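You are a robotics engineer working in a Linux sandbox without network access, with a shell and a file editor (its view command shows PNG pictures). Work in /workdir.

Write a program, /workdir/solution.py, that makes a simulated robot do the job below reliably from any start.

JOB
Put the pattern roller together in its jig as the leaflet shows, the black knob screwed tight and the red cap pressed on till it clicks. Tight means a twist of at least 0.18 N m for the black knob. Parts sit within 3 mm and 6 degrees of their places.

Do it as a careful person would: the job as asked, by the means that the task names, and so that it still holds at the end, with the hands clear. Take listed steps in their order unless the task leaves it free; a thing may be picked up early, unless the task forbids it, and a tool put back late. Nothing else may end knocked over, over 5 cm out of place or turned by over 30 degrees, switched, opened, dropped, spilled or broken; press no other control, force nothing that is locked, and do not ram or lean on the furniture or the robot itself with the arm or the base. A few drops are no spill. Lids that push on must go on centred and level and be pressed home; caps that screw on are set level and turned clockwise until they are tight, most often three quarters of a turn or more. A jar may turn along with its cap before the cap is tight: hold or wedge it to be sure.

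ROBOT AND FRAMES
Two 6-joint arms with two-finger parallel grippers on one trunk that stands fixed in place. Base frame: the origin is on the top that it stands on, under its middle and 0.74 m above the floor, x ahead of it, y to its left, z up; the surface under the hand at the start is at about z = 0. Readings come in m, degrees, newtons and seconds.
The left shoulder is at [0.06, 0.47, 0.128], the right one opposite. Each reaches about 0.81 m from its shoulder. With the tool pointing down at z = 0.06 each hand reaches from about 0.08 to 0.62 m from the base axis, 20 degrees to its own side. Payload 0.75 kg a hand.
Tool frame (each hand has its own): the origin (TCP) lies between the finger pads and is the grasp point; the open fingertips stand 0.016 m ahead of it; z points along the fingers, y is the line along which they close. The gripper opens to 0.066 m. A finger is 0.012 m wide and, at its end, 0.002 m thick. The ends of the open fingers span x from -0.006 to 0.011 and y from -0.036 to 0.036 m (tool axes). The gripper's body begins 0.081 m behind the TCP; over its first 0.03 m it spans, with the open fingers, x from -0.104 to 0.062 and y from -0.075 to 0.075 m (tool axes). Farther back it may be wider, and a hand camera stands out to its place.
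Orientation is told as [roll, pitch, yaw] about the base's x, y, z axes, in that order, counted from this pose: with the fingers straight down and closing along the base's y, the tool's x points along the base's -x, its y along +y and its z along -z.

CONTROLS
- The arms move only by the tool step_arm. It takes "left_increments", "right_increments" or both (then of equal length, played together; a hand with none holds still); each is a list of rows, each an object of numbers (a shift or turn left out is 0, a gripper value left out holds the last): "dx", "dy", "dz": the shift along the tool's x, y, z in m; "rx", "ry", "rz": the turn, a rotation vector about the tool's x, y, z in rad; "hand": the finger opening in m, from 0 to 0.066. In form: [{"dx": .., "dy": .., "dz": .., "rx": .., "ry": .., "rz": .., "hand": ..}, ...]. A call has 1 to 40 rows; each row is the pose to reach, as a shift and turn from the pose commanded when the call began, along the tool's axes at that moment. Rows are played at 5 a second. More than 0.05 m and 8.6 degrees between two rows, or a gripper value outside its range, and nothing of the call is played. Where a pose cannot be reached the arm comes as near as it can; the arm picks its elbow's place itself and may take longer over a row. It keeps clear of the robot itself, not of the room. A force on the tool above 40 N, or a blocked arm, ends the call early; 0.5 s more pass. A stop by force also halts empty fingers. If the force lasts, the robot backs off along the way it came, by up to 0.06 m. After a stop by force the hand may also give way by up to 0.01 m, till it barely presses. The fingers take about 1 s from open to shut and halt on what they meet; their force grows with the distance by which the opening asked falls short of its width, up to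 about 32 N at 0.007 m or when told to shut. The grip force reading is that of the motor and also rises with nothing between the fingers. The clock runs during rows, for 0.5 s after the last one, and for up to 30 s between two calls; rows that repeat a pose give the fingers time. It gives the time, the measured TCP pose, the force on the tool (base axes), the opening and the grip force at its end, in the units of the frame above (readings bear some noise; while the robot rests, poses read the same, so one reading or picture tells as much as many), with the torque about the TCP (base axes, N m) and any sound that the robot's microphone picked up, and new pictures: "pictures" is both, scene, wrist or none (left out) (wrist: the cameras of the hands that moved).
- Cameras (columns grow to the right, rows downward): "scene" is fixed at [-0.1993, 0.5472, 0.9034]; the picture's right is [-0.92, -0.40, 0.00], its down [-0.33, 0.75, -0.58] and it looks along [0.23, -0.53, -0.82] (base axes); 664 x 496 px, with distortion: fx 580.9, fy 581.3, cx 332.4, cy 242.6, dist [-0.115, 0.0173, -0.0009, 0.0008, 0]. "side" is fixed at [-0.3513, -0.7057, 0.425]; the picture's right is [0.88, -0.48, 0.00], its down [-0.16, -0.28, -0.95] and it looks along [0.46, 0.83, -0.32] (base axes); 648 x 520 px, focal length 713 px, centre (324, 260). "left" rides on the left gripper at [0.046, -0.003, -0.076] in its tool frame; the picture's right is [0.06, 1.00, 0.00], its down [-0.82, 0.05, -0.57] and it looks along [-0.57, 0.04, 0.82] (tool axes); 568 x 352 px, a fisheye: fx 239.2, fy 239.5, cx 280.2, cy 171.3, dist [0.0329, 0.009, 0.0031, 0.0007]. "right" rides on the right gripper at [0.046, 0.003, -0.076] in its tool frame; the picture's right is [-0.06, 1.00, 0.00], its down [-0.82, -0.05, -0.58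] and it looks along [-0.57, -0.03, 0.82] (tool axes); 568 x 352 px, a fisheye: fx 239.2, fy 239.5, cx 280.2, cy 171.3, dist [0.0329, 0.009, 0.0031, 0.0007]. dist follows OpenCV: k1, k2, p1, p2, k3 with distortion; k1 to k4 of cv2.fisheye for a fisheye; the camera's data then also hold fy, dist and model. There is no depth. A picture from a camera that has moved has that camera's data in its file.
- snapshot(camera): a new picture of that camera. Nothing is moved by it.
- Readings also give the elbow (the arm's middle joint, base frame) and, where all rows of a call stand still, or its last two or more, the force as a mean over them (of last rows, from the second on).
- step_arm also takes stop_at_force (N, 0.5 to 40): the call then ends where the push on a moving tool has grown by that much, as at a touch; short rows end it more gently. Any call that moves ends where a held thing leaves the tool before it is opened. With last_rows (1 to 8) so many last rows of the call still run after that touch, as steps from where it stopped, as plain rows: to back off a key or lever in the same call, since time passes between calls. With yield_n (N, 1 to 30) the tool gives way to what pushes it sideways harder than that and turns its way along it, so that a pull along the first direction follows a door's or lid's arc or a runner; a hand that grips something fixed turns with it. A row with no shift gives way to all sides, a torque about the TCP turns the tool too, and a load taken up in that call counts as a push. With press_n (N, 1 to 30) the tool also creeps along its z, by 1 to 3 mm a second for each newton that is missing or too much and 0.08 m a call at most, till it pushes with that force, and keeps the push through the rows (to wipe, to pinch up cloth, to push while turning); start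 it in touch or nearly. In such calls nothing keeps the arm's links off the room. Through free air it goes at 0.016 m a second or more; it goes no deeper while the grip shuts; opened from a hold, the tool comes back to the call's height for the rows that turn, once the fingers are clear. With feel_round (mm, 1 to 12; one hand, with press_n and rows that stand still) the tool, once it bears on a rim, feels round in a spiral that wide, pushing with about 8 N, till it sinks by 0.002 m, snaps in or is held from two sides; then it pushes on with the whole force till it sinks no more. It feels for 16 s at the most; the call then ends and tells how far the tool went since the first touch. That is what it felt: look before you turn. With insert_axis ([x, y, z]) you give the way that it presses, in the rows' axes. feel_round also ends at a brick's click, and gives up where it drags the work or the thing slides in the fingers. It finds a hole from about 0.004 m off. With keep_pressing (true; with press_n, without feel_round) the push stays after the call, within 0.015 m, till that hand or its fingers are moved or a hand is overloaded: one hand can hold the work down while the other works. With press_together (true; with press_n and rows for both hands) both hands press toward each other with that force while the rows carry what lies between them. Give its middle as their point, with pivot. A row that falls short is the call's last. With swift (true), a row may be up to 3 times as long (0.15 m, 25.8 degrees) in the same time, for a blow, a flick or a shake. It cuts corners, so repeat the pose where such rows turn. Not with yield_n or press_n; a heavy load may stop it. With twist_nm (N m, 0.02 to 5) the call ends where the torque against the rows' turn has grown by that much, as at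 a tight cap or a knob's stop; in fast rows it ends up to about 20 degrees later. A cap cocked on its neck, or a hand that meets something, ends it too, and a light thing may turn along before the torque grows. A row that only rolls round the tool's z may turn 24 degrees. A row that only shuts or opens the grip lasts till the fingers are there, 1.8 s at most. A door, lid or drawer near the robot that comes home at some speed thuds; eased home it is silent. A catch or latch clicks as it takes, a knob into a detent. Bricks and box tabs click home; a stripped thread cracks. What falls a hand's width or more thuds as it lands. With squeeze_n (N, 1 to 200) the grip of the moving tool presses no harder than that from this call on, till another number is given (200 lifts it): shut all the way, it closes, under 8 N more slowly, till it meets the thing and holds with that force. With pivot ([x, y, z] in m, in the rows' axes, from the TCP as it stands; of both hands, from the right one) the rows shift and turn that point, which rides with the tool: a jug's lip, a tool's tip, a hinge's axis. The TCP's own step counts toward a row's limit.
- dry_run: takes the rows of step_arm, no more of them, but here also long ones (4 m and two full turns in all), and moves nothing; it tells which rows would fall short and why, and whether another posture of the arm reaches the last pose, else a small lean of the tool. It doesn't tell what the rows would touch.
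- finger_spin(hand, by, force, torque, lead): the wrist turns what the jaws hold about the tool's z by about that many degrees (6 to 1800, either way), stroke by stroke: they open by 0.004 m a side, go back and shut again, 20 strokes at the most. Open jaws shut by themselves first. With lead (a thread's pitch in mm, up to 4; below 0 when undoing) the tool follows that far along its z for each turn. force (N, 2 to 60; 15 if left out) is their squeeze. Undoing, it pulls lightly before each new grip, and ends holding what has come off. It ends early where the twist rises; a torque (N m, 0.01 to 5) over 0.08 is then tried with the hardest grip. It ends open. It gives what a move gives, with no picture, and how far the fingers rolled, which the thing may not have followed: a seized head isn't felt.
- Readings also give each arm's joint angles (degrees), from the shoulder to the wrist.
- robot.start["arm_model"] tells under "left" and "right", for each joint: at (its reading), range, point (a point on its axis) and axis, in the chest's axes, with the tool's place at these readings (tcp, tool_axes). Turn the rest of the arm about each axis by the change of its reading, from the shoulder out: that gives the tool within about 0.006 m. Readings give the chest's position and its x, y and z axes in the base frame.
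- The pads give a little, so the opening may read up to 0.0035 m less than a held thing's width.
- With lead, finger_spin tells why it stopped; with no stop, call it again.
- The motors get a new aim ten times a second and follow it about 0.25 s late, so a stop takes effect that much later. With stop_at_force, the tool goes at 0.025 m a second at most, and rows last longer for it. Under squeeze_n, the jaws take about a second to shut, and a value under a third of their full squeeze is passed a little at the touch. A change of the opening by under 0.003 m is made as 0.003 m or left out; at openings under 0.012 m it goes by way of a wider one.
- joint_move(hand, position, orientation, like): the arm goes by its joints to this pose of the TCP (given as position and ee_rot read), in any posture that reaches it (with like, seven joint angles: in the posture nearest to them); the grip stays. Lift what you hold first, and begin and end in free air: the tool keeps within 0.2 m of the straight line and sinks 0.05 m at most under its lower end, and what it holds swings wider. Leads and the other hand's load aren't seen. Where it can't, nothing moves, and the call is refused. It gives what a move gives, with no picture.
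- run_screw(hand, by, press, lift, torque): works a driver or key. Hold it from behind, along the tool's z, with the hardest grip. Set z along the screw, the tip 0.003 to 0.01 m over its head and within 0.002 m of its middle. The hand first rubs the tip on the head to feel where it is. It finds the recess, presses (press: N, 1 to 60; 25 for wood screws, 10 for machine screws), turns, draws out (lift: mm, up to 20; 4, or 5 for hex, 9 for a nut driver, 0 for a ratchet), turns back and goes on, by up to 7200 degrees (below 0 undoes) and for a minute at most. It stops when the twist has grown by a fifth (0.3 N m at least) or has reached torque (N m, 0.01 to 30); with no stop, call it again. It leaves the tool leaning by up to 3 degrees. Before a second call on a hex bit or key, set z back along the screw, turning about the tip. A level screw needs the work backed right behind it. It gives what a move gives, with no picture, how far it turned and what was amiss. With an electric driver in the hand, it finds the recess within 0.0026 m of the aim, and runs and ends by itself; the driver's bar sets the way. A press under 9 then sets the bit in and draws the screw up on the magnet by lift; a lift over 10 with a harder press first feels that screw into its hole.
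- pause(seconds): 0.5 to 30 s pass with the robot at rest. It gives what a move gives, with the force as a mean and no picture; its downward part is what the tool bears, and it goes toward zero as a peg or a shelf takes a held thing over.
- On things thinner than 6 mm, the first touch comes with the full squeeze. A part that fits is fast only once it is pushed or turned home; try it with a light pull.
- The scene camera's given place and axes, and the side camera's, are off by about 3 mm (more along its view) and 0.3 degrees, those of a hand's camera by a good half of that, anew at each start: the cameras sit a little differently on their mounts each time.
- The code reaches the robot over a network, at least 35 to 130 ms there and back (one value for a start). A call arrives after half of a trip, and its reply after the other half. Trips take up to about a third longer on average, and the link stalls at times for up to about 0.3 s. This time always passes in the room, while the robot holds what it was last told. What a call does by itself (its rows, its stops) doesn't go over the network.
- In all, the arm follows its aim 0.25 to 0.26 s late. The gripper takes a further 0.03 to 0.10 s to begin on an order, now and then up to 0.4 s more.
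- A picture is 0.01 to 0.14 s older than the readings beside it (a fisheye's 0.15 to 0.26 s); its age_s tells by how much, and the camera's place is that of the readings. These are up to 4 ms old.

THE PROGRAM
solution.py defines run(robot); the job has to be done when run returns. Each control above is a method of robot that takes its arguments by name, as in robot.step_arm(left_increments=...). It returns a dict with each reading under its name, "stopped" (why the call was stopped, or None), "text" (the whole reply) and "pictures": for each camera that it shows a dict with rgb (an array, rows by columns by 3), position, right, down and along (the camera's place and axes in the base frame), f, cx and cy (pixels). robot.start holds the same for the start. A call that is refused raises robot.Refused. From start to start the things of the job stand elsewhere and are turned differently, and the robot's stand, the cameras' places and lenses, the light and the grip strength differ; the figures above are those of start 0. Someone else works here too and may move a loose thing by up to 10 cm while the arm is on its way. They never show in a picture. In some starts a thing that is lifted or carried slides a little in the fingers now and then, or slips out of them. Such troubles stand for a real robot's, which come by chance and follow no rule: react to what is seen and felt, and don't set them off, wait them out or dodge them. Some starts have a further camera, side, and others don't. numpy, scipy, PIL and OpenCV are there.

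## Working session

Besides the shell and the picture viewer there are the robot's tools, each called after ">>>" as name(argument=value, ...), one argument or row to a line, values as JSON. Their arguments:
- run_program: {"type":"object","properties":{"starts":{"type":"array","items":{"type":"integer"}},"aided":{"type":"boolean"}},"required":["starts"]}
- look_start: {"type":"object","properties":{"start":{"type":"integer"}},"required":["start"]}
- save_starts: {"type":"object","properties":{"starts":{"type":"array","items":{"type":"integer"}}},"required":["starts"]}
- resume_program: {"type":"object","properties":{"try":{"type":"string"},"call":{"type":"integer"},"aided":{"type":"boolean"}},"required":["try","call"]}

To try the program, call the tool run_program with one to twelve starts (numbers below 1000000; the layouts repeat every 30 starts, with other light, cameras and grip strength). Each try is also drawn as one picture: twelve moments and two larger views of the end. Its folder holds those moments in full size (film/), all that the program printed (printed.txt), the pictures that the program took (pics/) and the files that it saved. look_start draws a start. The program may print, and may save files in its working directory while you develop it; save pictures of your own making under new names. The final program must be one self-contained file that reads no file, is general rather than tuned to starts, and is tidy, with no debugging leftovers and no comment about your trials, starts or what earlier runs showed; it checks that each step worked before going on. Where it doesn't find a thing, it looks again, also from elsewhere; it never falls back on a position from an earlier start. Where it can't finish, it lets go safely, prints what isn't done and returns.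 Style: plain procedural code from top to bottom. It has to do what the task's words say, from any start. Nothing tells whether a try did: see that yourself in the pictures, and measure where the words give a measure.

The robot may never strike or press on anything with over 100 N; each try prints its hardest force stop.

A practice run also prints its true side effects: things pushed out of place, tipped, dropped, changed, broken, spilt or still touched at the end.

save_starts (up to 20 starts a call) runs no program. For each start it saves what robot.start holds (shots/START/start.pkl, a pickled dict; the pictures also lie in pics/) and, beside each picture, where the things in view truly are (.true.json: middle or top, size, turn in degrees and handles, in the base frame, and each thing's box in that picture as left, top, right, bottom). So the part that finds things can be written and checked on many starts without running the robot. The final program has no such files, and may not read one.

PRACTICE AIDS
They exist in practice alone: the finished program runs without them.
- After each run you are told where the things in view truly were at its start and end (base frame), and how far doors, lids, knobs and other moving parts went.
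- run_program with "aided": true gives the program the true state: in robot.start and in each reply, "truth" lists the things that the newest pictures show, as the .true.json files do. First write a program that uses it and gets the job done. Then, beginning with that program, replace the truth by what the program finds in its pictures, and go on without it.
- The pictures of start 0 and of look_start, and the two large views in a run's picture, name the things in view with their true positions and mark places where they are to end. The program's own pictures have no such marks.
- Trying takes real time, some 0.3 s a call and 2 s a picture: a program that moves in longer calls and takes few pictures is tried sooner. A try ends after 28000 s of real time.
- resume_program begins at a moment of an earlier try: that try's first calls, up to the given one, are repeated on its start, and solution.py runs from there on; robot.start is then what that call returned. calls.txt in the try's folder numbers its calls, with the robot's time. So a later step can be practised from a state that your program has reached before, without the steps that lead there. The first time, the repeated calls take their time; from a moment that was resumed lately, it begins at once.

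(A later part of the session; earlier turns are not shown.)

```bash
cd /workdir && ls && wc -l src/*.py && cat src/00_head.py src/10_geometry.py src/20_shapes.py src/25_things.py
```

```text
dev
pics
runs
shots
solution.py
src
start0
   48 src/00_head.py
   77 src/10_geometry.py
   96 src/20_shapes.py
   74 src/25_things.py
  181 src/30_vision.py
  212 src/40_belief.py
  209 src/50_motion.py
  112 src/60_plan.py
   69 src/70_find.py
  208 src/80_work.py
   60 src/85_fasten.py
   95 src/90_run.py
 1441 total
"""Puts the pattern roller together in its jig, with both arms and their hand cameras."""
from types import SimpleNamespace

import cv2
import numpy as np
from scipy.linalg import block_diag
from scipy.spatial.transform import Rotation

MM = 0.001
DEG = np.pi / 180

# Measures of the roller in mm, in the jig's frame. A pin is its place along the frame and the height of its tip.
AXLE, INK_PIN, POST = (57, 119), (17, 109), (-58, 117)
FRAME_TOP = 31
CORE_TOP = 95

# The leaflet: part, arm, place along the frame, height where it meets its pin, height of its seat,
# and how high above its foot the fingertips take it.
LEAFLET = [
    ('collar', 'left', AXLE[0], AXLE[1], FRAME_TOP, 2.3),
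    ('core', 'right', AXLE[0], AXLE[1], 39, 35),
    ('blue ring', 'left', AXLE[0], CORE_TOP, 39, 3.3),
    ('orange ring', 'left', AXLE[0], CORE_TOP, 53, 3.3),
    ('teal ring', 'left', AXLE[0], CORE_TOP, 67, 3.3),
    ('red ring', 'left', AXLE[0], CORE_TOP, 81, 3.3),
    ('collar', 'left', AXLE[0], AXLE[1], CORE_TOP, 2.3),
    ('grip', 'right', POST[0], POST[1], FRAME_TOP, 48),
    ('ink roller', 'right', INK_PIN[0], INK_PIN[1], FRAME_TOP, 46),
    ('side plate', 'right', 0, AXLE[1], 103, -4),
    ('red cap', 'right', AXLE[0], AXLE[1], 109, 4),
    ('knob', 'right', POST[0], POST[1], 115, 4.5),
]

# Heights in m: what a loose part may stand on, and where the foot of a carried part travels.
TABLE, BOARD, BATTENS, JIG_TOP = 0.0, 0.008, 0.016, 0.030
TRAVEL = 0.145

BORNE = 7.0  # N: an upward force that the joints' friction alone does not show
TIGHT = 0.24  # N m: the twist that the knob gets, well over the 0.18 that is asked


class Setback(Exception):
    """A step did not go as it should."""


TROUBLE = (Setback, np.linalg.LinAlgError)


# ---------------------------------------------------------------- poses and arm kinematics

inv = np.linalg.inv
norm = np.linalg.norm


def turn(vector):
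    return cv2.Rodrigues(np.asarray(vector, float))[0]


def pose(position=(0, 0, 0), rotation=np.eye(3)):
    result = np.eye(4)
    result[:3, :3], result[:3, 3] = rotation, position
    return result


def shift(x=0.0, y=0.0, z=0.0, yaw=0.0):
    return pose((x, y, z), turn((0, 0, yaw)))


def motion(step):
    """The pose that a shift and a rotation vector describe."""
    return pose(step[:3], turn(step[3:]))


def step_of(transform):
    return np.r_[transform[:3, 3], Rotation.from_matrix(transform[:3, :3]).as_rotvec()]


def carry(transform, points):
    return np.asarray(points) @ transform[:3, :3].T + transform[:3, 3]


def yaw_of(transform):
    return np.arctan2(transform[1, 0], transform[0, 0])


def upright(transform):
    return shift(*transform[:3, 3], yaw_of(transform))


def wrap(angle, period=2 * np.pi):
    return (angle + period / 2) % period - period / 2


def spread(*sigmas):
    """Covariance of a pose from three deviations in mm and three in degrees."""
    return np.diag(np.square(np.array(sigmas, float) * [MM, MM, MM, DEG, DEG, DEG]))


def tool_axes(roll, pitch, yaw):
    return Rotation.from_euler('xyz', (roll, pitch, yaw), degrees=True).as_matrix() @ np.diag([-1.0, 1.0, -1.0])


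def forward(arm, joints):
    """The tool's pose at these joint angles, and its Jacobian."""
    chain, axes, points = np.eye(4), [], []
    for axis, point, angle in zip(arm.axes, arm.points, joints - arm.zero):
        axes.append(chain[:3, :3] @ axis)
        points.append(carry(chain, point))
        rotation = turn(axis * angle)
        chain = chain @ pose(point - rotation @ point, rotation)
    tool = chain @ arm.tool_at_zero
    return tool, np.vstack([np.cross(axes, tool[:3, 3] - points).T, np.transpose(axes)])


def inverse(arm, target, joints):
    for _ in range(30):
        tool, jacobian = forward(arm, joints)
        error = step_of(pose(target[:3, 3] - tool[:3, 3], target[:3, :3] @ tool[:3, :3].T))
        if norm(error) < 1e-6:
            break
        change = np.linalg.solve(jacobian.T @ jacobian + 1e-6 * np.eye(6), jacobian.T @ error)
        joints = joints + change * min(1, 0.3 / norm(change))
    return joints


# ---------------------------------------------------------------- shapes of the things
# A shape is a list of convex solids (to tell what hides what) and a table of short edge pieces:
# point, direction, the normals of the two faces that meet there, whether the crease shows,
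# the colour step that is expected across it (zeros where any will do) and by how many pixels it shows inward.

ANY = (0, 0, 0, 0)
BRIGHTER = (0.58, 0.58, 0.58, 0)


def pieces(starts, ends, first, second, crease, contrast, spacing):
    rows = []
    for a, b, one, two in zip(starts, ends, first, second):
        length = norm(b - a)
        count = max(1, int(length / spacing))
        for share in (np.arange(count) + 0.5) / count:
            rows.append(np.r_[a + share * (b - a), (b - a) / length, one, two, crease, contrast])
    return rows


def circle(radius, z, y=0.0):
    angles = np.linspace(0, 2 * np.pi, int(20 + 1.6 * radius), endpoint=False)
    return np.c_[radius * np.cos(angles), y + radius * np.sin(angles), z + 0 * angles] * MM


def oblong(half_x, half_y, z):
    return np.array([(half_x, half_y, z), (-half_x, half_y, z), (-half_x, -half_y, z), (half_x, -half_y, z)]) * MM


def solid(loops, creases=(-1,), contrast=ANY, spacing=2.5 * MM):
    """A convex solid through outlines that are given from the bottom up."""
    loops, up = np.array(loops), np.tile((0.0, 0.0, 1.0), (len(loops[0]), 1))
    onward = np.roll(loops, -1, 1)
    walls = np.cross(onward[:-1] - loops[:-1], loops[1:] - loops[:-1])
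    faces = np.concatenate([[-up], walls / norm(walls, axis=2, keepdims=True), [up]])
    rows = []
    for level, loop in enumerate(loops):
        shows = level - len(loops) in creases
        rows += pieces(loop, onward[level], faces[level], faces[level + 1], shows, contrast, spacing)
        if level and norm(loop[0] - loops[level - 1, 0]) > 3 * MM:
            rows += pieces(loops[level - 1], loop, faces[level], np.roll(faces[level], 1, 0), 0, contrast, spacing)
    anchors = np.concatenate([loops[:1], loops])
    planes = np.c_[faces.reshape(-1, 3), np.sum(faces * anchors, 2).ravel()]
    return SimpleNamespace(edges=np.array(rows), planes=[planes[len(up) - 1:1 - len(up)]])


def lathed(profile, y=0.0, **options):
    unit = circle(max(radius for radius, _ in profile), 0)
    return solid([unit * radius * MM / unit[0, 0] + (0, y * MM, z * MM) for radius, z in profile], **options)


def hole(loop, contrast=ANY):
    up = np.tile((0.0, 0.0, 1.0), (len(loop), 1))
    return SimpleNamespace(edges=np.array(pieces(np.roll(loop, -1, 0), loop, up, up, 1, contrast, 2.5 * MM)), planes=[])


def pierced(body, loops):
    """A convex body with a chamfered hole through it, whose outlines are given from the bottom up."""
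    bore = solid([loop[::-1] for loop in loops], creases=(-2,), spacing=1.8 * MM)
    walls = bore.planes[0][1:-1].reshape(len(loops) - 1, -1, 4)
    return SimpleNamespace(edges=np.vstack([body.edges, bore.edges]),
                           planes=[np.vstack([body.planes[0], side]) for side in walls.transpose(1, 0, 2)])


def joined(*parts):
    return SimpleNamespace(edges=np.vstack([part.edges for part in parts]),
                           planes=[planes for part in parts for planes in part.planes])


def hidden(shape, points, eye, margin):
    """Which points lie behind the shape, grown by the margin, as seen from the eye (all in its frame)."""
    result = np.zeros(len(points), bool)
    for planes in shape.planes:
        height = points @ planes[:, :3].T - planes[:, 3] - margin
        rate = (eye - points) @ planes[:, :3].T
        with np.errstate(divide='ignore', invalid='ignore'):
            crossing = -height / rate
        enter = np.where(rate < 0, crossing, 0).max(1)
        leave = np.where(rate >= 0, crossing, 1).min(1)
        result |= np.maximum(enter, 0) < np.minimum(leave, 1)
    return result


def visible_edges(shape, eye):
    """The edge pieces that show from the eye, each with the direction that leads off its face."""
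    edges = shape.edges
    first = np.sum((eye - edges[:, :3]) * edges[:, 6:9], 1) > 0
    second = np.sum((eye - edges[:, :3]) * edges[:, 9:12], 1) > 0
    keep = (first != second) | (first & (edges[:, 12] > 0))
    edges = edges[keep]
    outward = np.where(second[keep, None], np.cross(edges[:, 3:6], edges[:, 9:12]), -np.cross(edges[:, 3:6], edges[:, 6:9]))
    flipped = np.sum(outward * (edges[:, 6:9] - edges[:, 9:12]), 1) * np.where(second[keep], 1, -1) < -1e-9
    outward[flipped] *= -1
    clear = ~hidden(shape, edges[:, :3], eye, -0.2 * MM)
    return edges[clear, :3], edges[clear, 3:6], outward[clear], edges[clear, 13:]


def pin_shape(y, top):
    pin = lathed([(3, FRAME_TOP), (3, top - 0.8), (2.3, top)], y, creases=(), spacing=3.5 * MM)
    pin.edges = pin.edges[(pin.edges[:, 2] > (FRAME_TOP + 1) * MM) & (pin.edges[:, 2] < (top - 0.1) * MM)]
    return joined(pin, hole(circle(2.3, top, y)[::-1], BRIGHTER))


def jig_shape():
    frame = solid([oblong(18, 75, 30), oblong(18, 75, FRAME_TOP)], contrast=(0.15, 0.45, 0.88, 0.5), spacing=3.5 * MM)
    frame.edges = frame.edges[frame.edges[:, 2] > 30.5 * MM]
    block = solid([oblong(55, 95, 0), oblong(55, 95, 30)], creases=(), contrast=(1.0, 0, -1.2, 0), spacing=6 * MM)
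    return joined(frame, block, *(pin_shape(*pin) for pin in (AXLE, INK_PIN, POST)))


def fingers_shape(gap):
    tips = []
    for side in (-1, 1):
        loops = [oblong(16.0, 7.7, -24) + (0.65 * MM, side * (gap / 2 + 11.5 * MM), 0),
                 oblong(4.95, 0.85, 16.2) + (3.75 * MM, side * (gap / 2 + 0.8 * MM), 0)]
        tips.append(solid(loops, creases=(), contrast=(-0.58, -0.58, -0.58, 0), spacing=1.5 * MM))
        tips[-1].edges = tips[-1].edges[tips[-1].edges[:, 2] > -20 * MM]
    return joined(*tips)


def kind(shape, face, width, height, colour, leeway, period=0, flats=0):
    """A sort of thing: its shape with the origin under its middle, the outlines of its top and that top's colour.

    It fits the same way every period degrees and can be gripped every flats degrees; 0 stands for any angle."""
    return SimpleNamespace(shape=shape, face=face, width=width * MM, height=height * MM, looks=[(colour, leeway)],
                           period=period * DEG, flats=flats * DEG)


def ring_kind(colour):
    body = lathed([(25.3, 0), (25, 13), (24, 14)], creases=(-2,))
    body.edges = body.edges[np.abs(body.edges[:, 2] - 13 * MM) < 0.01 * MM]
    bore = [oblong(half, half, z) for half, z in ((10.75, 0), (9.25, 2), (9.25, 12.8), (10.75, 14))]
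    return kind(pierced(body, bore), [circle(25, 14), oblong(9.8, 9.8, 14)], 51, 14, colour, (0.3, 0.22, 0.8), 90)


def round_kind(profile, bore, colour, leeway, *more):
    radius, height = profile[-1]
    face = [circle(radius, height)] + [circle(bore, height)] * (bore > 0)
    shape = joined(lathed(profile, spacing=2 * MM), *(hole(loop, BRIGHTER) for loop in face[1:]), *more)
    return kind(shape, face, 2 * max(radius for radius, _ in profile), height, colour, leeway)


def all_kinds():
    core = [oblong(7.8, 7.8, 56), circle(3.2, 56)]
    plate = [oblong(18, 75, 6)] + [circle(3.75, 6, y) for y, _ in (AXLE, INK_PIN, POST)]
    kinds = {
        'jig': kind(jig_shape(), [oblong(55, 95, 30), oblong(18, 75, 30)], 110, 30, (0.38, -0.25, 0), (0.15, 0.13, 0.6), 360),
        'blue ring': ring_kind((-0.45, 0.6, -0.5)),
        'orange ring': ring_kind((0.52, -0.58, 0)),
        'teal ring': ring_kind((-1.1, 0, -0.3)),
        'red ring': ring_kind((0.95, 0, -0.2)),
        'collar': round_kind([(11.5, 0), (11.6, 7.4), (11.1, 8)], 4.3, (0.2, -0.7, 0), (0.13, 0.27, 1.0)),
        'core': kind(joined(solid([oblong(9, 9, 0), oblong(9, 9, 54), core[0]]), hole(core[1], BRIGHTER)),
                     core, 18, 56, (0.02, -0.04, 0.4), (0.1, 0.1, 0.4), 90, 90),
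        'grip': round_kind([(14, 0), (14, 68), (11, 72)], 3.75, (0.24, -0.34, 0.05), (0.1, 0.13, 0.5)),
        'ink roller': round_kind([(8, 64), (8, 71)], 3.5, (0.02, -0.04, 0.4), (0.1, 0.1, 0.4), lathed([(13, 7), (13, 64)])),
        'side plate': kind(joined(solid([oblong(18, 75, 0), plate[0]]), *(hole(loop, BRIGHTER) for loop in plate[1:])),
                           plate, 36, 6, (0, 0, 0.3), (0.12, 0.12, 1.0), 360, 180),
        'red cap': round_kind([(8.55, 0.8), (8.7, 14.2)], 0, (0.8, -0.12, -0.2), (0.3, 0.18, 0.8)),
        'knob': round_kind([(15.7, 5.2), (15.7, 15.7), (14, 18)], 4.1, (0, 0, -0.6), (0.15, 0.15, 0.9)),
    }
    kinds['ink roller'].width = 26 * MM
    kinds['collar'].looks.append(((0.03, -0.15, 0.55), (0.1, 0.25, 0.25)))  # brass that mirrors a lamp
    return kinds


KINDS = all_kinds()
HOLD = shift(3.75 * MM, 0, 16 * MM)  # the point of the tool where the fingertips bear on a part
CORNER = np.array([-1.2, 0, 16.2]) * MM  # the corner of the fingertips that is lowest when they lean toward the camera's side
```

```bash
cd /workdir && cat src/30_vision.py src/40_belief.py
```

```text
# ---------------------------------------------------------------- fitting shapes to pictures

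EDGE_NOISE = 0.4
EDGE_COUNT = 40


def project(lens, points):
    """Pixels of points that are given in the frame of a fisheye camera."""
    radius = np.hypot(points[..., 0], points[..., 1]) + 1e-12
    angle = np.arctan2(radius, points[..., 2])
    scale = angle * np.polyval([*lens['dist'][::-1], 1], angle ** 2) / radius
    return points[..., :2] * scale[..., None] * (lens['f'], lens['fy']) + (lens['cx'], lens['cy'])


def sample(image, pixels, border=cv2.BORDER_REPLICATE):
    pixels = np.float32(pixels)
    return cv2.remap(image, pixels[..., 0], pixels[..., 1], cv2.INTER_LINEAR, borderMode=border)


def edge_profiles(view, shape, placed, reach, screens):
    """Edge strength across every visible piece of a shape, and how each piece moves with the shape's pose."""
    points, along, outward, contrast = visible_edges(shape, inv(placed)[:3, 3])
    seen = carry(placed, points)
    pixels = project(view.lens, seen)
    keep = sample(view.clear, pixels[None], cv2.BORDER_CONSTANT)[0] > 0.99 if len(pixels) else np.zeros(0, bool)
    for other, where in screens:
        keep &= ~hidden(other, carry(inv(where), seen), inv(where)[:3, 3], 0.8 * MM)
    if keep.sum() < 8:
        return None
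    points, along, outward, contrast, pixels = points[keep], along[keep], outward[keep], contrast[keep], pixels[keep]
    slopes = np.stack([project(view.lens, carry(placed, points + 1e-5 * axis)) - pixels for axis in np.eye(3)], 2) / 1e-5
    tangent = np.einsum('nij,nj->ni', slopes, along)
    tangent /= norm(tangent, axis=1, keepdims=True) + 1e-9
    normal = tangent[:, ::-1] * (1, -1)
    normal *= np.sign(np.einsum('ni,nij,nj->n', normal, slopes, outward))[:, None]
    gradient = np.einsum('ni,nij->nj', normal, slopes)
    pixels, contrast = pixels - contrast[:, 3:] * normal, contrast[:, :3]
    offsets = np.arange(-reach - 1, reach + 1.1, 0.5)
    line = pixels[:, None] + offsets[:, None] * normal[:, None]
    colours = np.mean([sample(view.image, line + aside * tangent[:, None]) for aside in (-1.2, 0, 1.2)], 0)
    change = colours[:, :-2] - colours[:, 2:]
    strength = np.where(contrast.any(1)[:, None], np.einsum('nmc,nc->nm', change, contrast), norm(change, axis=2))
    padded = np.pad(colours.mean(2), ((0, 0), (1, 1)), 'edge')
    peak = (strength[:, 1:-1] >= strength[:, :-2]) & (strength[:, 1:-1] > strength[:, 2:])
    bend = strength[:, :-2] - 2 * strength[:, 1:-1] + strength[:, 2:]
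    place = offsets[2:-2] + 0.25 * (strength[:, :-2] - strength[:, 2:]) / np.minimum(bend, -1e-6) * peak
    relative = (strength[:, 1:-1] - 2.5) / (padded[:, 3:-3] + 40)
    weight = peak * np.sqrt(np.clip(relative / 0.25, 0, 1)) * sample(view.clear, line[:, 2:-2], cv2.BORDER_CONSTANT)
    return SimpleNamespace(place=place, weight=weight, jacobian=np.c_[gradient, np.cross(points, gradient)],
                           points=points, pixels=pixels, normal=normal)


def fit(view, shape, guess, covariance, screens=()):
    """The pose of a shape in the camera's frame: a search within the covariance, then least squares.

    Gives the pose, the information that the picture holds on it, and the share of its edges that were found."""
    random = np.random.default_rng(0)
    root, stiffness, placed = np.linalg.cholesky(covariance), inv(covariance), guess
    lost = SimpleNamespace(pose=guess, information=np.zeros((6, 6)), share=0.0, count=0)
    edges = edge_profiles(view, shape, placed, 2, screens)
    if edges is None:
        return lost
    doubt = np.sqrt(np.mean(np.sum((edges.jacobian @ root) ** 2, 1)))
    while doubt > 0.6:
        reach = int(min(3 * doubt + 3, 40))
        edges = edge_profiles(view, shape, placed, reach, screens)
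        if edges is None:
            return lost
        grid = np.arange(-reach, reach + 0.1, 0.5)
        blur = max(0.7, doubt / 3.5)
        score = (edges.weight[:, :, None] * np.exp(-0.5 * ((grid[:, None] - grid) / blur) ** 2)).max(1)
        steps = np.r_[np.zeros((1, 6)), random.normal(size=(2500, 6)) @ root.T]
        index = np.clip(np.rint(2 * (steps @ edges.jacobian.T + reach)).astype(int), 0, len(grid) - 1)
        strayed = steps + step_of(inv(guess) @ placed)
        merit = 40 * score[np.arange(len(score)), index].mean(1) - 0.5 * np.sum(strayed @ stiffness * strayed, 1)
        placed = placed @ motion(steps[merit.argmax()])
        known = edges.jacobian.T @ edges.jacobian / len(score)
        root = np.linalg.cholesky(inv(inv(root @ root.T) + known / (0.35 * doubt) ** 2))
        doubt = np.sqrt(np.mean(np.sum((edges.jacobian @ root) ** 2, 1)))
    for width in (1.5, 1.1, 0.8, 0.6, 0.6):
        edges = edge_profiles(view, shape, placed, 4, screens)
        if edges is None:
            return lost
        rows = np.arange(len(edges.place))
        best = (edges.weight * np.exp(-0.5 * (edges.place / (1.5 * width)) ** 2)).argmax(1)
        miss, found = edges.place[rows, best], edges.weight[rows, best]
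        weight = found / (1 + (miss / width) ** 2) ** 2
        weight = weight / (EDGE_NOISE ** 2 * max(1, weight.sum() / EDGE_COUNT))
        information = edges.jacobian.T * weight @ edges.jacobian
        pull = edges.jacobian.T @ (weight * miss) - stiffness @ step_of(inv(guess) @ placed)
        placed = placed @ motion(np.linalg.solve(information + stiffness, pull))
    good = (np.abs(miss) < 1.0) & (found > 0.25)
    return SimpleNamespace(pose=placed, information=information, share=good.mean(), count=int(good.sum()),
                           edges=edges, miss=miss, found=found)


def clear_part(lens, mount, gap):
    """1 where a hand's picture shows the room, 0 on the fingers and outside the lens's circle."""
    wedge = [(9, 0, 16), (-1, 0, 16), (9, 2, 16), (-1, 2, 16), (-27, 7, -58), (22, 7, -58), (21, 27, -46), (-22, 27, -46)]
    root = [(-27, 7, -58), (25, 8, -44), (26, 22, -46), (25, 27, -55), (20, 30, -72), (-27, 30, -72), (20, 8, -72)]
    clear = np.zeros(lens['rgb'].shape[:2], np.float32)
    cv2.circle(clear, (int(lens['cx']), int(lens['cy'])), 276, 1.0, -1)
    clear[[0, 1, -2, -1]] = 0
    fingers = np.zeros(clear.shape, np.uint8)
    shares = np.linspace(0, 1, 6)[:, None, None, None]
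    for side in (-1, 1):
        for corners in (wedge, root):
            corners = (np.array(corners) * MM + (0, gap / 2, 0)) * (1, side, 1)
            points = (shares * corners[:, None] + (1 - shares) * corners).reshape(-1, 3)
            pixels = np.rint(project(lens, carry(inv(mount), points))).astype(np.int32)
            cv2.fillConvexPoly(fingers, cv2.convexHull(pixels), 1)
    return clear * (1 - cv2.dilate(fingers, np.ones((7, 7))))


def view_of(lens, mount, gap):
    """A picture, and its tones: log red over green, log blue over green and log brightness, with grey at zero."""
    image = cv2.GaussianBlur(np.float32(lens['rgb']), (0, 0), 0.6)
    clear = clear_part(lens, mount, gap)
    logs = np.log(cv2.GaussianBlur(image, (0, 0), 0.8) + 10)
    tones = np.dstack([logs[..., 0] - logs[..., 1], logs[..., 2] - logs[..., 1], logs.mean(2)])
    shown = tones[(clear > 0) & (tones[..., 2] > 4)]
    grey = shown[norm(shown[:, :2], axis=1) < 0.17]
    tones -= np.median(grey, 0) if len(grey) > 500 else np.float32((0, 0, 4.8))
    return SimpleNamespace(lens=lens, image=image, clear=clear, tones=tones)


def likeness(tones, sort):
    misses = [np.sum(((tones - colour) / leeway) ** 2, -1) for colour, leeway in sort.looks]
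    return np.exp(-0.5 * np.min(misses, 0)).astype(np.float32)


def directions(image):
    """The edges of a picture as doubled angles, so that both of their senses count alike."""
    slope_x, slope_y = (np.atleast_3d(cv2.Sobel(image, cv2.CV_32F, *order)) / 8 for order in ((1, 0), (0, 1)))
    return (slope_x ** 2 - slope_y ** 2).sum(2), (2 * slope_x * slope_y).sum(2), (slope_x ** 2 + slope_y ** 2).sum(2)


def candidates(view, camera, sort, middle, reach, count):
    """The likeliest poses of a thing that stands near a point, from the picture redrawn as seen from straight above."""
    size = np.abs(sort.face[0][:, :2]).max()
    cell = max(0.8 * MM, size / 45)
    margin = int(norm(sort.face[0][:, :2], axis=1).max() / cell) + 8
    line = np.arange(-int(reach / cell) - margin, int(reach / cell) + margin + 1) * cell
    ground = np.dstack([*np.meshgrid(line, line), np.full((len(line),) * 2, sort.height)]) + middle
    pixels = project(view.lens, carry(inv(camera), ground))
    tones, clear = sample(view.tones, pixels), sample(view.clear, pixels, cv2.BORDER_CONSTANT)
    alike = likeness(tones, sort) * clear
    cosine, sine, power = directions(tones)
    cosine, sine = (part * clear / (power + 0.03 ** 2) for part in (cosine, sine))
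    yaws = np.arange(0, sort.period or 1e-3, max(5 * DEG, 3.5 * MM / size))
    scores = []
    for yaw in yaws:
        face = np.zeros((2 * margin + 1,) * 2, np.uint8)
        loops = [np.rint(16 * (carry(shift(yaw=yaw), loop)[:, :2] / cell + margin)).astype(np.int32) for loop in sort.face]
        cv2.fillPoly(face, loops, 1, shift=4)
        around = np.float32(cv2.dilate(face, np.ones((11, 11))) - face)
        face = np.float32(face)
        rim_cosine, rim_sine, rim = directions(cv2.GaussianBlur(face, (0, 0), 0.7))
        outline = cv2.filter2D(cosine, -1, rim_cosine / rim.sum()) + cv2.filter2D(sine, -1, rim_sine / rim.sum())
        scores.append(outline + cv2.filter2D(alike, -1, face / face.sum() - 0.6 * around / around.sum()))
    scores = np.array(scores)[:, margin:-margin, margin:-margin]
    best, line, poses = scores.max(0), line[margin:-margin], []
    for _ in range(count):
        row, column = np.unravel_index(best.argmax(), best.shape)
        if best[row, column] < 0.25:
            break
        poses.append(shift(middle[0] + line[column], middle[1] + line[row], middle[2], yaws[scores[:, row, column].argmax()]))
        cv2.circle(best, (int(column), int(row)), int(sort.width / 2 / cell), 0, -1)
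    return poses


def merit_of(view, sort, result):
    """How well a fit's edges and the colour of its top agree with a sort of thing, from 0 to 1."""
    outer = np.concatenate([sort.face[0] * (share, share, 1) for share in (0.7, 0.8, 0.9)])
    pixels = project(view.lens, carry(result.pose, outer))[None]
    tones = sample(view.tones, pixels)[sample(view.clear, pixels, cv2.BORDER_CONSTANT) > 0.99]
    if result.count < 12 or not len(tones):
        return 0.0
    return result.share * float(likeness(np.median(tones, 0), sort)) ** 0.25


# ---------------------------------------------------------------- where hand, jig and part truly are
# Each arm keeps a Kalman filter of five times six numbers and two more: the offsets of its joint readings, of its
# camera on the mount and of the jig, the error of the present reading, the offset of the part that it is going for,
# and the lean of its base.

OFFSETS, MOUNT, JIG, READING, PART, LEAN = (slice(first, first + 6) for first in range(0, 36, 6))
JOINTS = [0, 1, 3, 4, 5, 6]


def make_arm(start, side):
    model, lens = start['arm_model'][side], start['pictures'][side]
    chest = pose(start['chest position'], np.transpose(start['chest axes']))
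    axes = np.array(model['axis'])[JOINTS] @ chest[:3, :3].T
    tool = chest @ pose(model['tcp'], Rotation.from_matrix(np.transpose(model['tool_axes'])).as_matrix())
    facing = Rotation.from_matrix(np.transpose([lens['right'], lens['down'], lens['along']])).as_matrix()
    zero = np.radians(model['at'])[JOINTS]
    doubt = block_diag(np.diag(np.radians([1.0, 0.6, 0.6, 3.5, 2.2, 3.0]) ** 2), spread(1.7, 1.7, 3.2, 0.25, 0.25, 0.25),
                       np.zeros((18, 18)), np.eye(2) * (0.5 * DEG) ** 2)
    return SimpleNamespace(side=side, sign=1 if side == 'left' else -1, zero=zero, joints=zero, tool_at_zero=tool,
                           axes=axes / norm(axes, axis=1, keepdims=True), limits=np.radians(model['range'])[JOINTS],
                           points=carry(chest, np.array(model['point'])[JOINTS]),
                           mount=inv(tool) @ pose(lens['position'], facing), state=np.zeros(32), doubt=doubt,
                           jig=None, part=None, load=None, placed=[], around=[])


def renew(arm, block, doubt):
    arm.state[block], arm.doubt[block], arm.doubt[:, block] = 0, 0, 0
    arm.doubt[block, block] = doubt


def take_reading(arm, reply):
    read = pose(reply[arm.side + '_position'], tool_axes(*reply[arm.side + '_ee_rot']))
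    joints = inverse(arm, read, np.radians(reply[arm.side + '_joint angles'])[JOINTS])
    travel = norm(joints - arm.joints)
    if travel > 1e-5:
        arm.doubt[OFFSETS, OFFSETS] += np.eye(6) * travel * (0.06 * DEG) ** 2
        renew(arm, READING, spread(0.15, 0.15, 0.2, 0.07, 0.07, 0.07))
    arm.joints, arm.gap = joints, reply[arm.side + '_finger_gap']
    arm.borne = reply[arm.side + '_contact_force'][2] > BORNE


def base_lean(arm, state):
    rotation, foot = turn((*state[LEAN], 0)), arm.points[0] * (1, 1, 0)
    return pose(foot - rotation @ foot, rotation)


def tool_pose(arm, state=None):
    state = arm.state if state is None else state
    return base_lean(arm, state) @ forward(arm, arm.joints + state[OFFSETS])[0] @ motion(state[READING])


def mount_pose(arm, state=None):
    return arm.mount @ motion((arm.state if state is None else state)[MOUNT])


def camera_pose(arm, state=None):
    return tool_pose(arm, state) @ mount_pose(arm, state)


def jig_pose(arm, state=None):
    return arm.jig @ motion((arm.state if state is None else state)[JIG])


def part_pose(arm, state=None):
    return arm.part @ motion((arm.state if state is None else state)[PART])


def in_camera(arm, pose_of):
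    """Turns a function that gives a pose from a state into one that gives it in the camera's frame."""
    return lambda state: inv(camera_pose(arm, state)) @ pose_of(arm, state)


def slopes_of(predict, state):
    back = inv(predict(state))
    return np.transpose([step_of(back @ predict(state + 1e-4 * unit)) for unit in np.eye(len(state))]) / 1e-4


def expected_doubt(arm, predict, own):
    slopes = slopes_of(predict, arm.state)
    return slopes @ arm.doubt @ slopes.T + own


def learn(arm, predict, own, result):
    """Takes a fit into the filter. predict gives the fitted pose from a state, own is the doubt of that."""
    state = arm.state
    for _ in range(3):
        slopes = slopes_of(predict, state)
        before = slopes @ arm.doubt @ slopes.T + own
        gain = arm.doubt @ slopes.T @ inv(before)
        state = arm.state + gain @ (step_of(inv(predict(state)) @ result.pose) + slopes @ (state - arm.state))
    after = inv(inv(before) + result.information)
    arm.state, arm.doubt = state, arm.doubt - gain @ (before - after) @ gain.T


def track(arm, view, shape, predict, own, screens=(), share=0.6, count=12):
    """Fits a shape where the filter expects it, and learns from it if enough of its edges show there."""
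    result = fit(view, shape, predict(arm.state), expected_doubt(arm, predict, own), screens)
    if result.share < share or result.count < count:
        return False
    learn(arm, predict, own, result)
    return True


def learn_mount(arm, view):
    whole = SimpleNamespace(lens=view.lens, image=view.image, clear=np.ones_like(view.clear))
    return track(arm, whole, fingers_shape(arm.gap), lambda state: inv(mount_pose(arm, state)),
                 spread(0.1, 0.1, 0.1, 0.05, 0.05, 0.05), share=0.7)


def screens_of(arm, jig=True, load=True):
    """What may hide something from the hand's camera, as shapes with their poses in the camera's frame."""
    screens = [(arm.load.sort.shape, inv(mount_pose(arm)) @ arm.load.pose)] if load and arm.load else []
    if arm.jig is not None:
        seen = inv(camera_pose(arm)) @ jig_pose(arm)
        screens += [(part.sort.shape, seen @ part.pose) for part in arm.placed] + [(KINDS['jig'].shape, seen)] * jig
    return screens


def track_jig(arm, view, pushes=(0.2, 6), screens=()):
    """Follows the jig, which may have been pushed by about so many mm."""
    doubt = arm.doubt
    for push in pushes:
        arm.doubt = doubt.copy()
        arm.doubt[JIG, JIG] += spread(push, push, 0, 0, 0, push / 2)
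        if track(arm, view, KINDS['jig'].shape, in_camera(arm, jig_pose), spread(0.05, 0.05, 0.1, 0.03, 0.03, 0.03),
                 [*screens_of(arm, jig=False), *screens], share=0.55, count=18):
            return True
    arm.doubt = doubt
    return False


def discover_jig(arm, view, middle, reach):
    """Looks for the jig without knowing where it is, either way round."""
    sort, camera, best = KINDS['jig'], camera_pose(arm), None
    held = [(arm.load.sort.shape, inv(mount_pose(arm)) @ arm.load.pose)] if arm.load else []
    for found in candidates(view, camera, sort, middle, reach, 2):
        for guess in (found, found @ shift(yaw=np.pi)):
            seen = inv(camera) @ guess
            for doubt in (spread(4, 4, 8, 4, 4, 3), spread(2, 2, 4, 3, 3, 1)):
                result = fit(view, sort.shape, seen, doubt, held + [(part.sort.shape, seen @ part.pose) for part in arm.placed])
                seen = result.pose
            if result.share > 0.65 and result.count > (best.count if best else 70):
                best = result
    if best:
        arm.jig = upright(camera @ best.pose)
        arm.jig[2, 3] = TABLE
        renew(arm, JIG, spread(20, 20, 1, 0.1, 0.1, 6))
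        learn(arm, in_camera(arm, jig_pose), spread(0.5, 0.5, 0.5, 0.3, 0.3, 0.3), best)
    return best is not None


def range_doubt(sort, seen):
    """The doubt of a fit along the line of sight, where half a pixel in size makes millimetres."""
    sight = inv(seen)[:3, 3] - (0, 0, sort.height)
    error = np.r_[sight, 0, 0, 0] * norm(sight) / (200 * sort.width)
    return np.outer(error, error)


def locate(arm, view, sort, middle, reach):
    """Things of a sort that stand near a point and at about its height, the surest first."""
    camera, screens, things = camera_pose(arm), screens_of(arm), []
    for guess in candidates(view, camera, sort, np.array(middle), reach, 3):
        seen = inv(camera) @ guess
        result = fit(view, sort.shape, seen, spread(2, 2, 2, 0.5, 0.5, 5 if sort.period else 0.01), screens)
        things.append(SimpleNamespace(sort=sort, pose=upright(camera @ result.pose), fit=result, merit=merit_of(view, sort, result)))
    return sorted(things, key=lambda thing: -thing.merit)


def follow_part(arm, thing):
    """Takes a thing that was just located into the filter."""
    arm.part = thing.pose
    renew(arm, PART, spread(10, 10, 6, 0.3, 0.3, 8 if thing.sort.period else 0.01))
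    own = spread(0.3, 0.3, 0.3, 0.3, 0.3, 1) + 4 * range_doubt(thing.sort, thing.fit.pose)
    learn(arm, in_camera(arm, part_pose), own, thing.fit)


def track_part(arm, view, sort):
    predict = in_camera(arm, part_pose)
    own = spread(0.15, 0.15, 0.15, 0.3, 0.3, 0.5) + range_doubt(sort, predict(arm.state))
    return track(arm, view, sort.shape, predict, own, screens_of(arm), share=0.5)


def rest_part(arm, supports):
    """Tells the filter that the part stands on the nearest of these heights, if one is near."""
    height = part_pose(arm)[2, 3]
    miss = min((support - height for support in supports), key=abs)
    if abs(miss) < 4.5 * MM:
        index = PART.start + 2
        gain = arm.doubt[index] / (arm.doubt[index, index] + (0.4 * MM) ** 2)
        arm.state, arm.doubt = arm.state + gain * miss, arm.doubt - np.outer(gain, arm.doubt[index])


def see_load(arm, view):
    """Measures how the held part sits between the fingers, where it may have slid down or swung."""
    load, mount = arm.load, mount_pose(arm)
    seen = inv(mount) @ load.pose
    own = 5 * range_doubt(load.sort, seen)
    slopes = slopes_of(lambda step: HOLD @ motion(step) @ inv(HOLD) @ load.pose, np.zeros(6))
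    down = np.r_[tool_pose(arm)[2, :3], 0, 0, 0] * 3 * MM
    best = None
    for slide in (spread(0.15, 0.05, 0.15, 0.1, 0.2, 0.1), spread(1, 0.3, 1, 1, 5, 2) + np.outer(down, down)):
        doubt = load.doubt + slopes @ slide @ slopes.T
        doubt[5, 5] += (slide[2, 2] / load.sort.width ** 2) * (load.sort.flats == 0 < load.sort.period)
        result = fit(view, load.sort.shape, seen, doubt + own, screens_of(arm, load=False))
        if best is None or result.count > best.count * 1.12 + 2:
            best, prior = result, doubt
    if best.share < 0.45 or best.count < 10:
        return False
    gain = prior @ inv(prior + own)
    load.pose = load.pose @ motion(gain @ step_of(inv(seen) @ best.pose))
    load.doubt = prior - gain @ (prior + own - inv(inv(prior + own) + best.information)) @ gain.T
    return True
```

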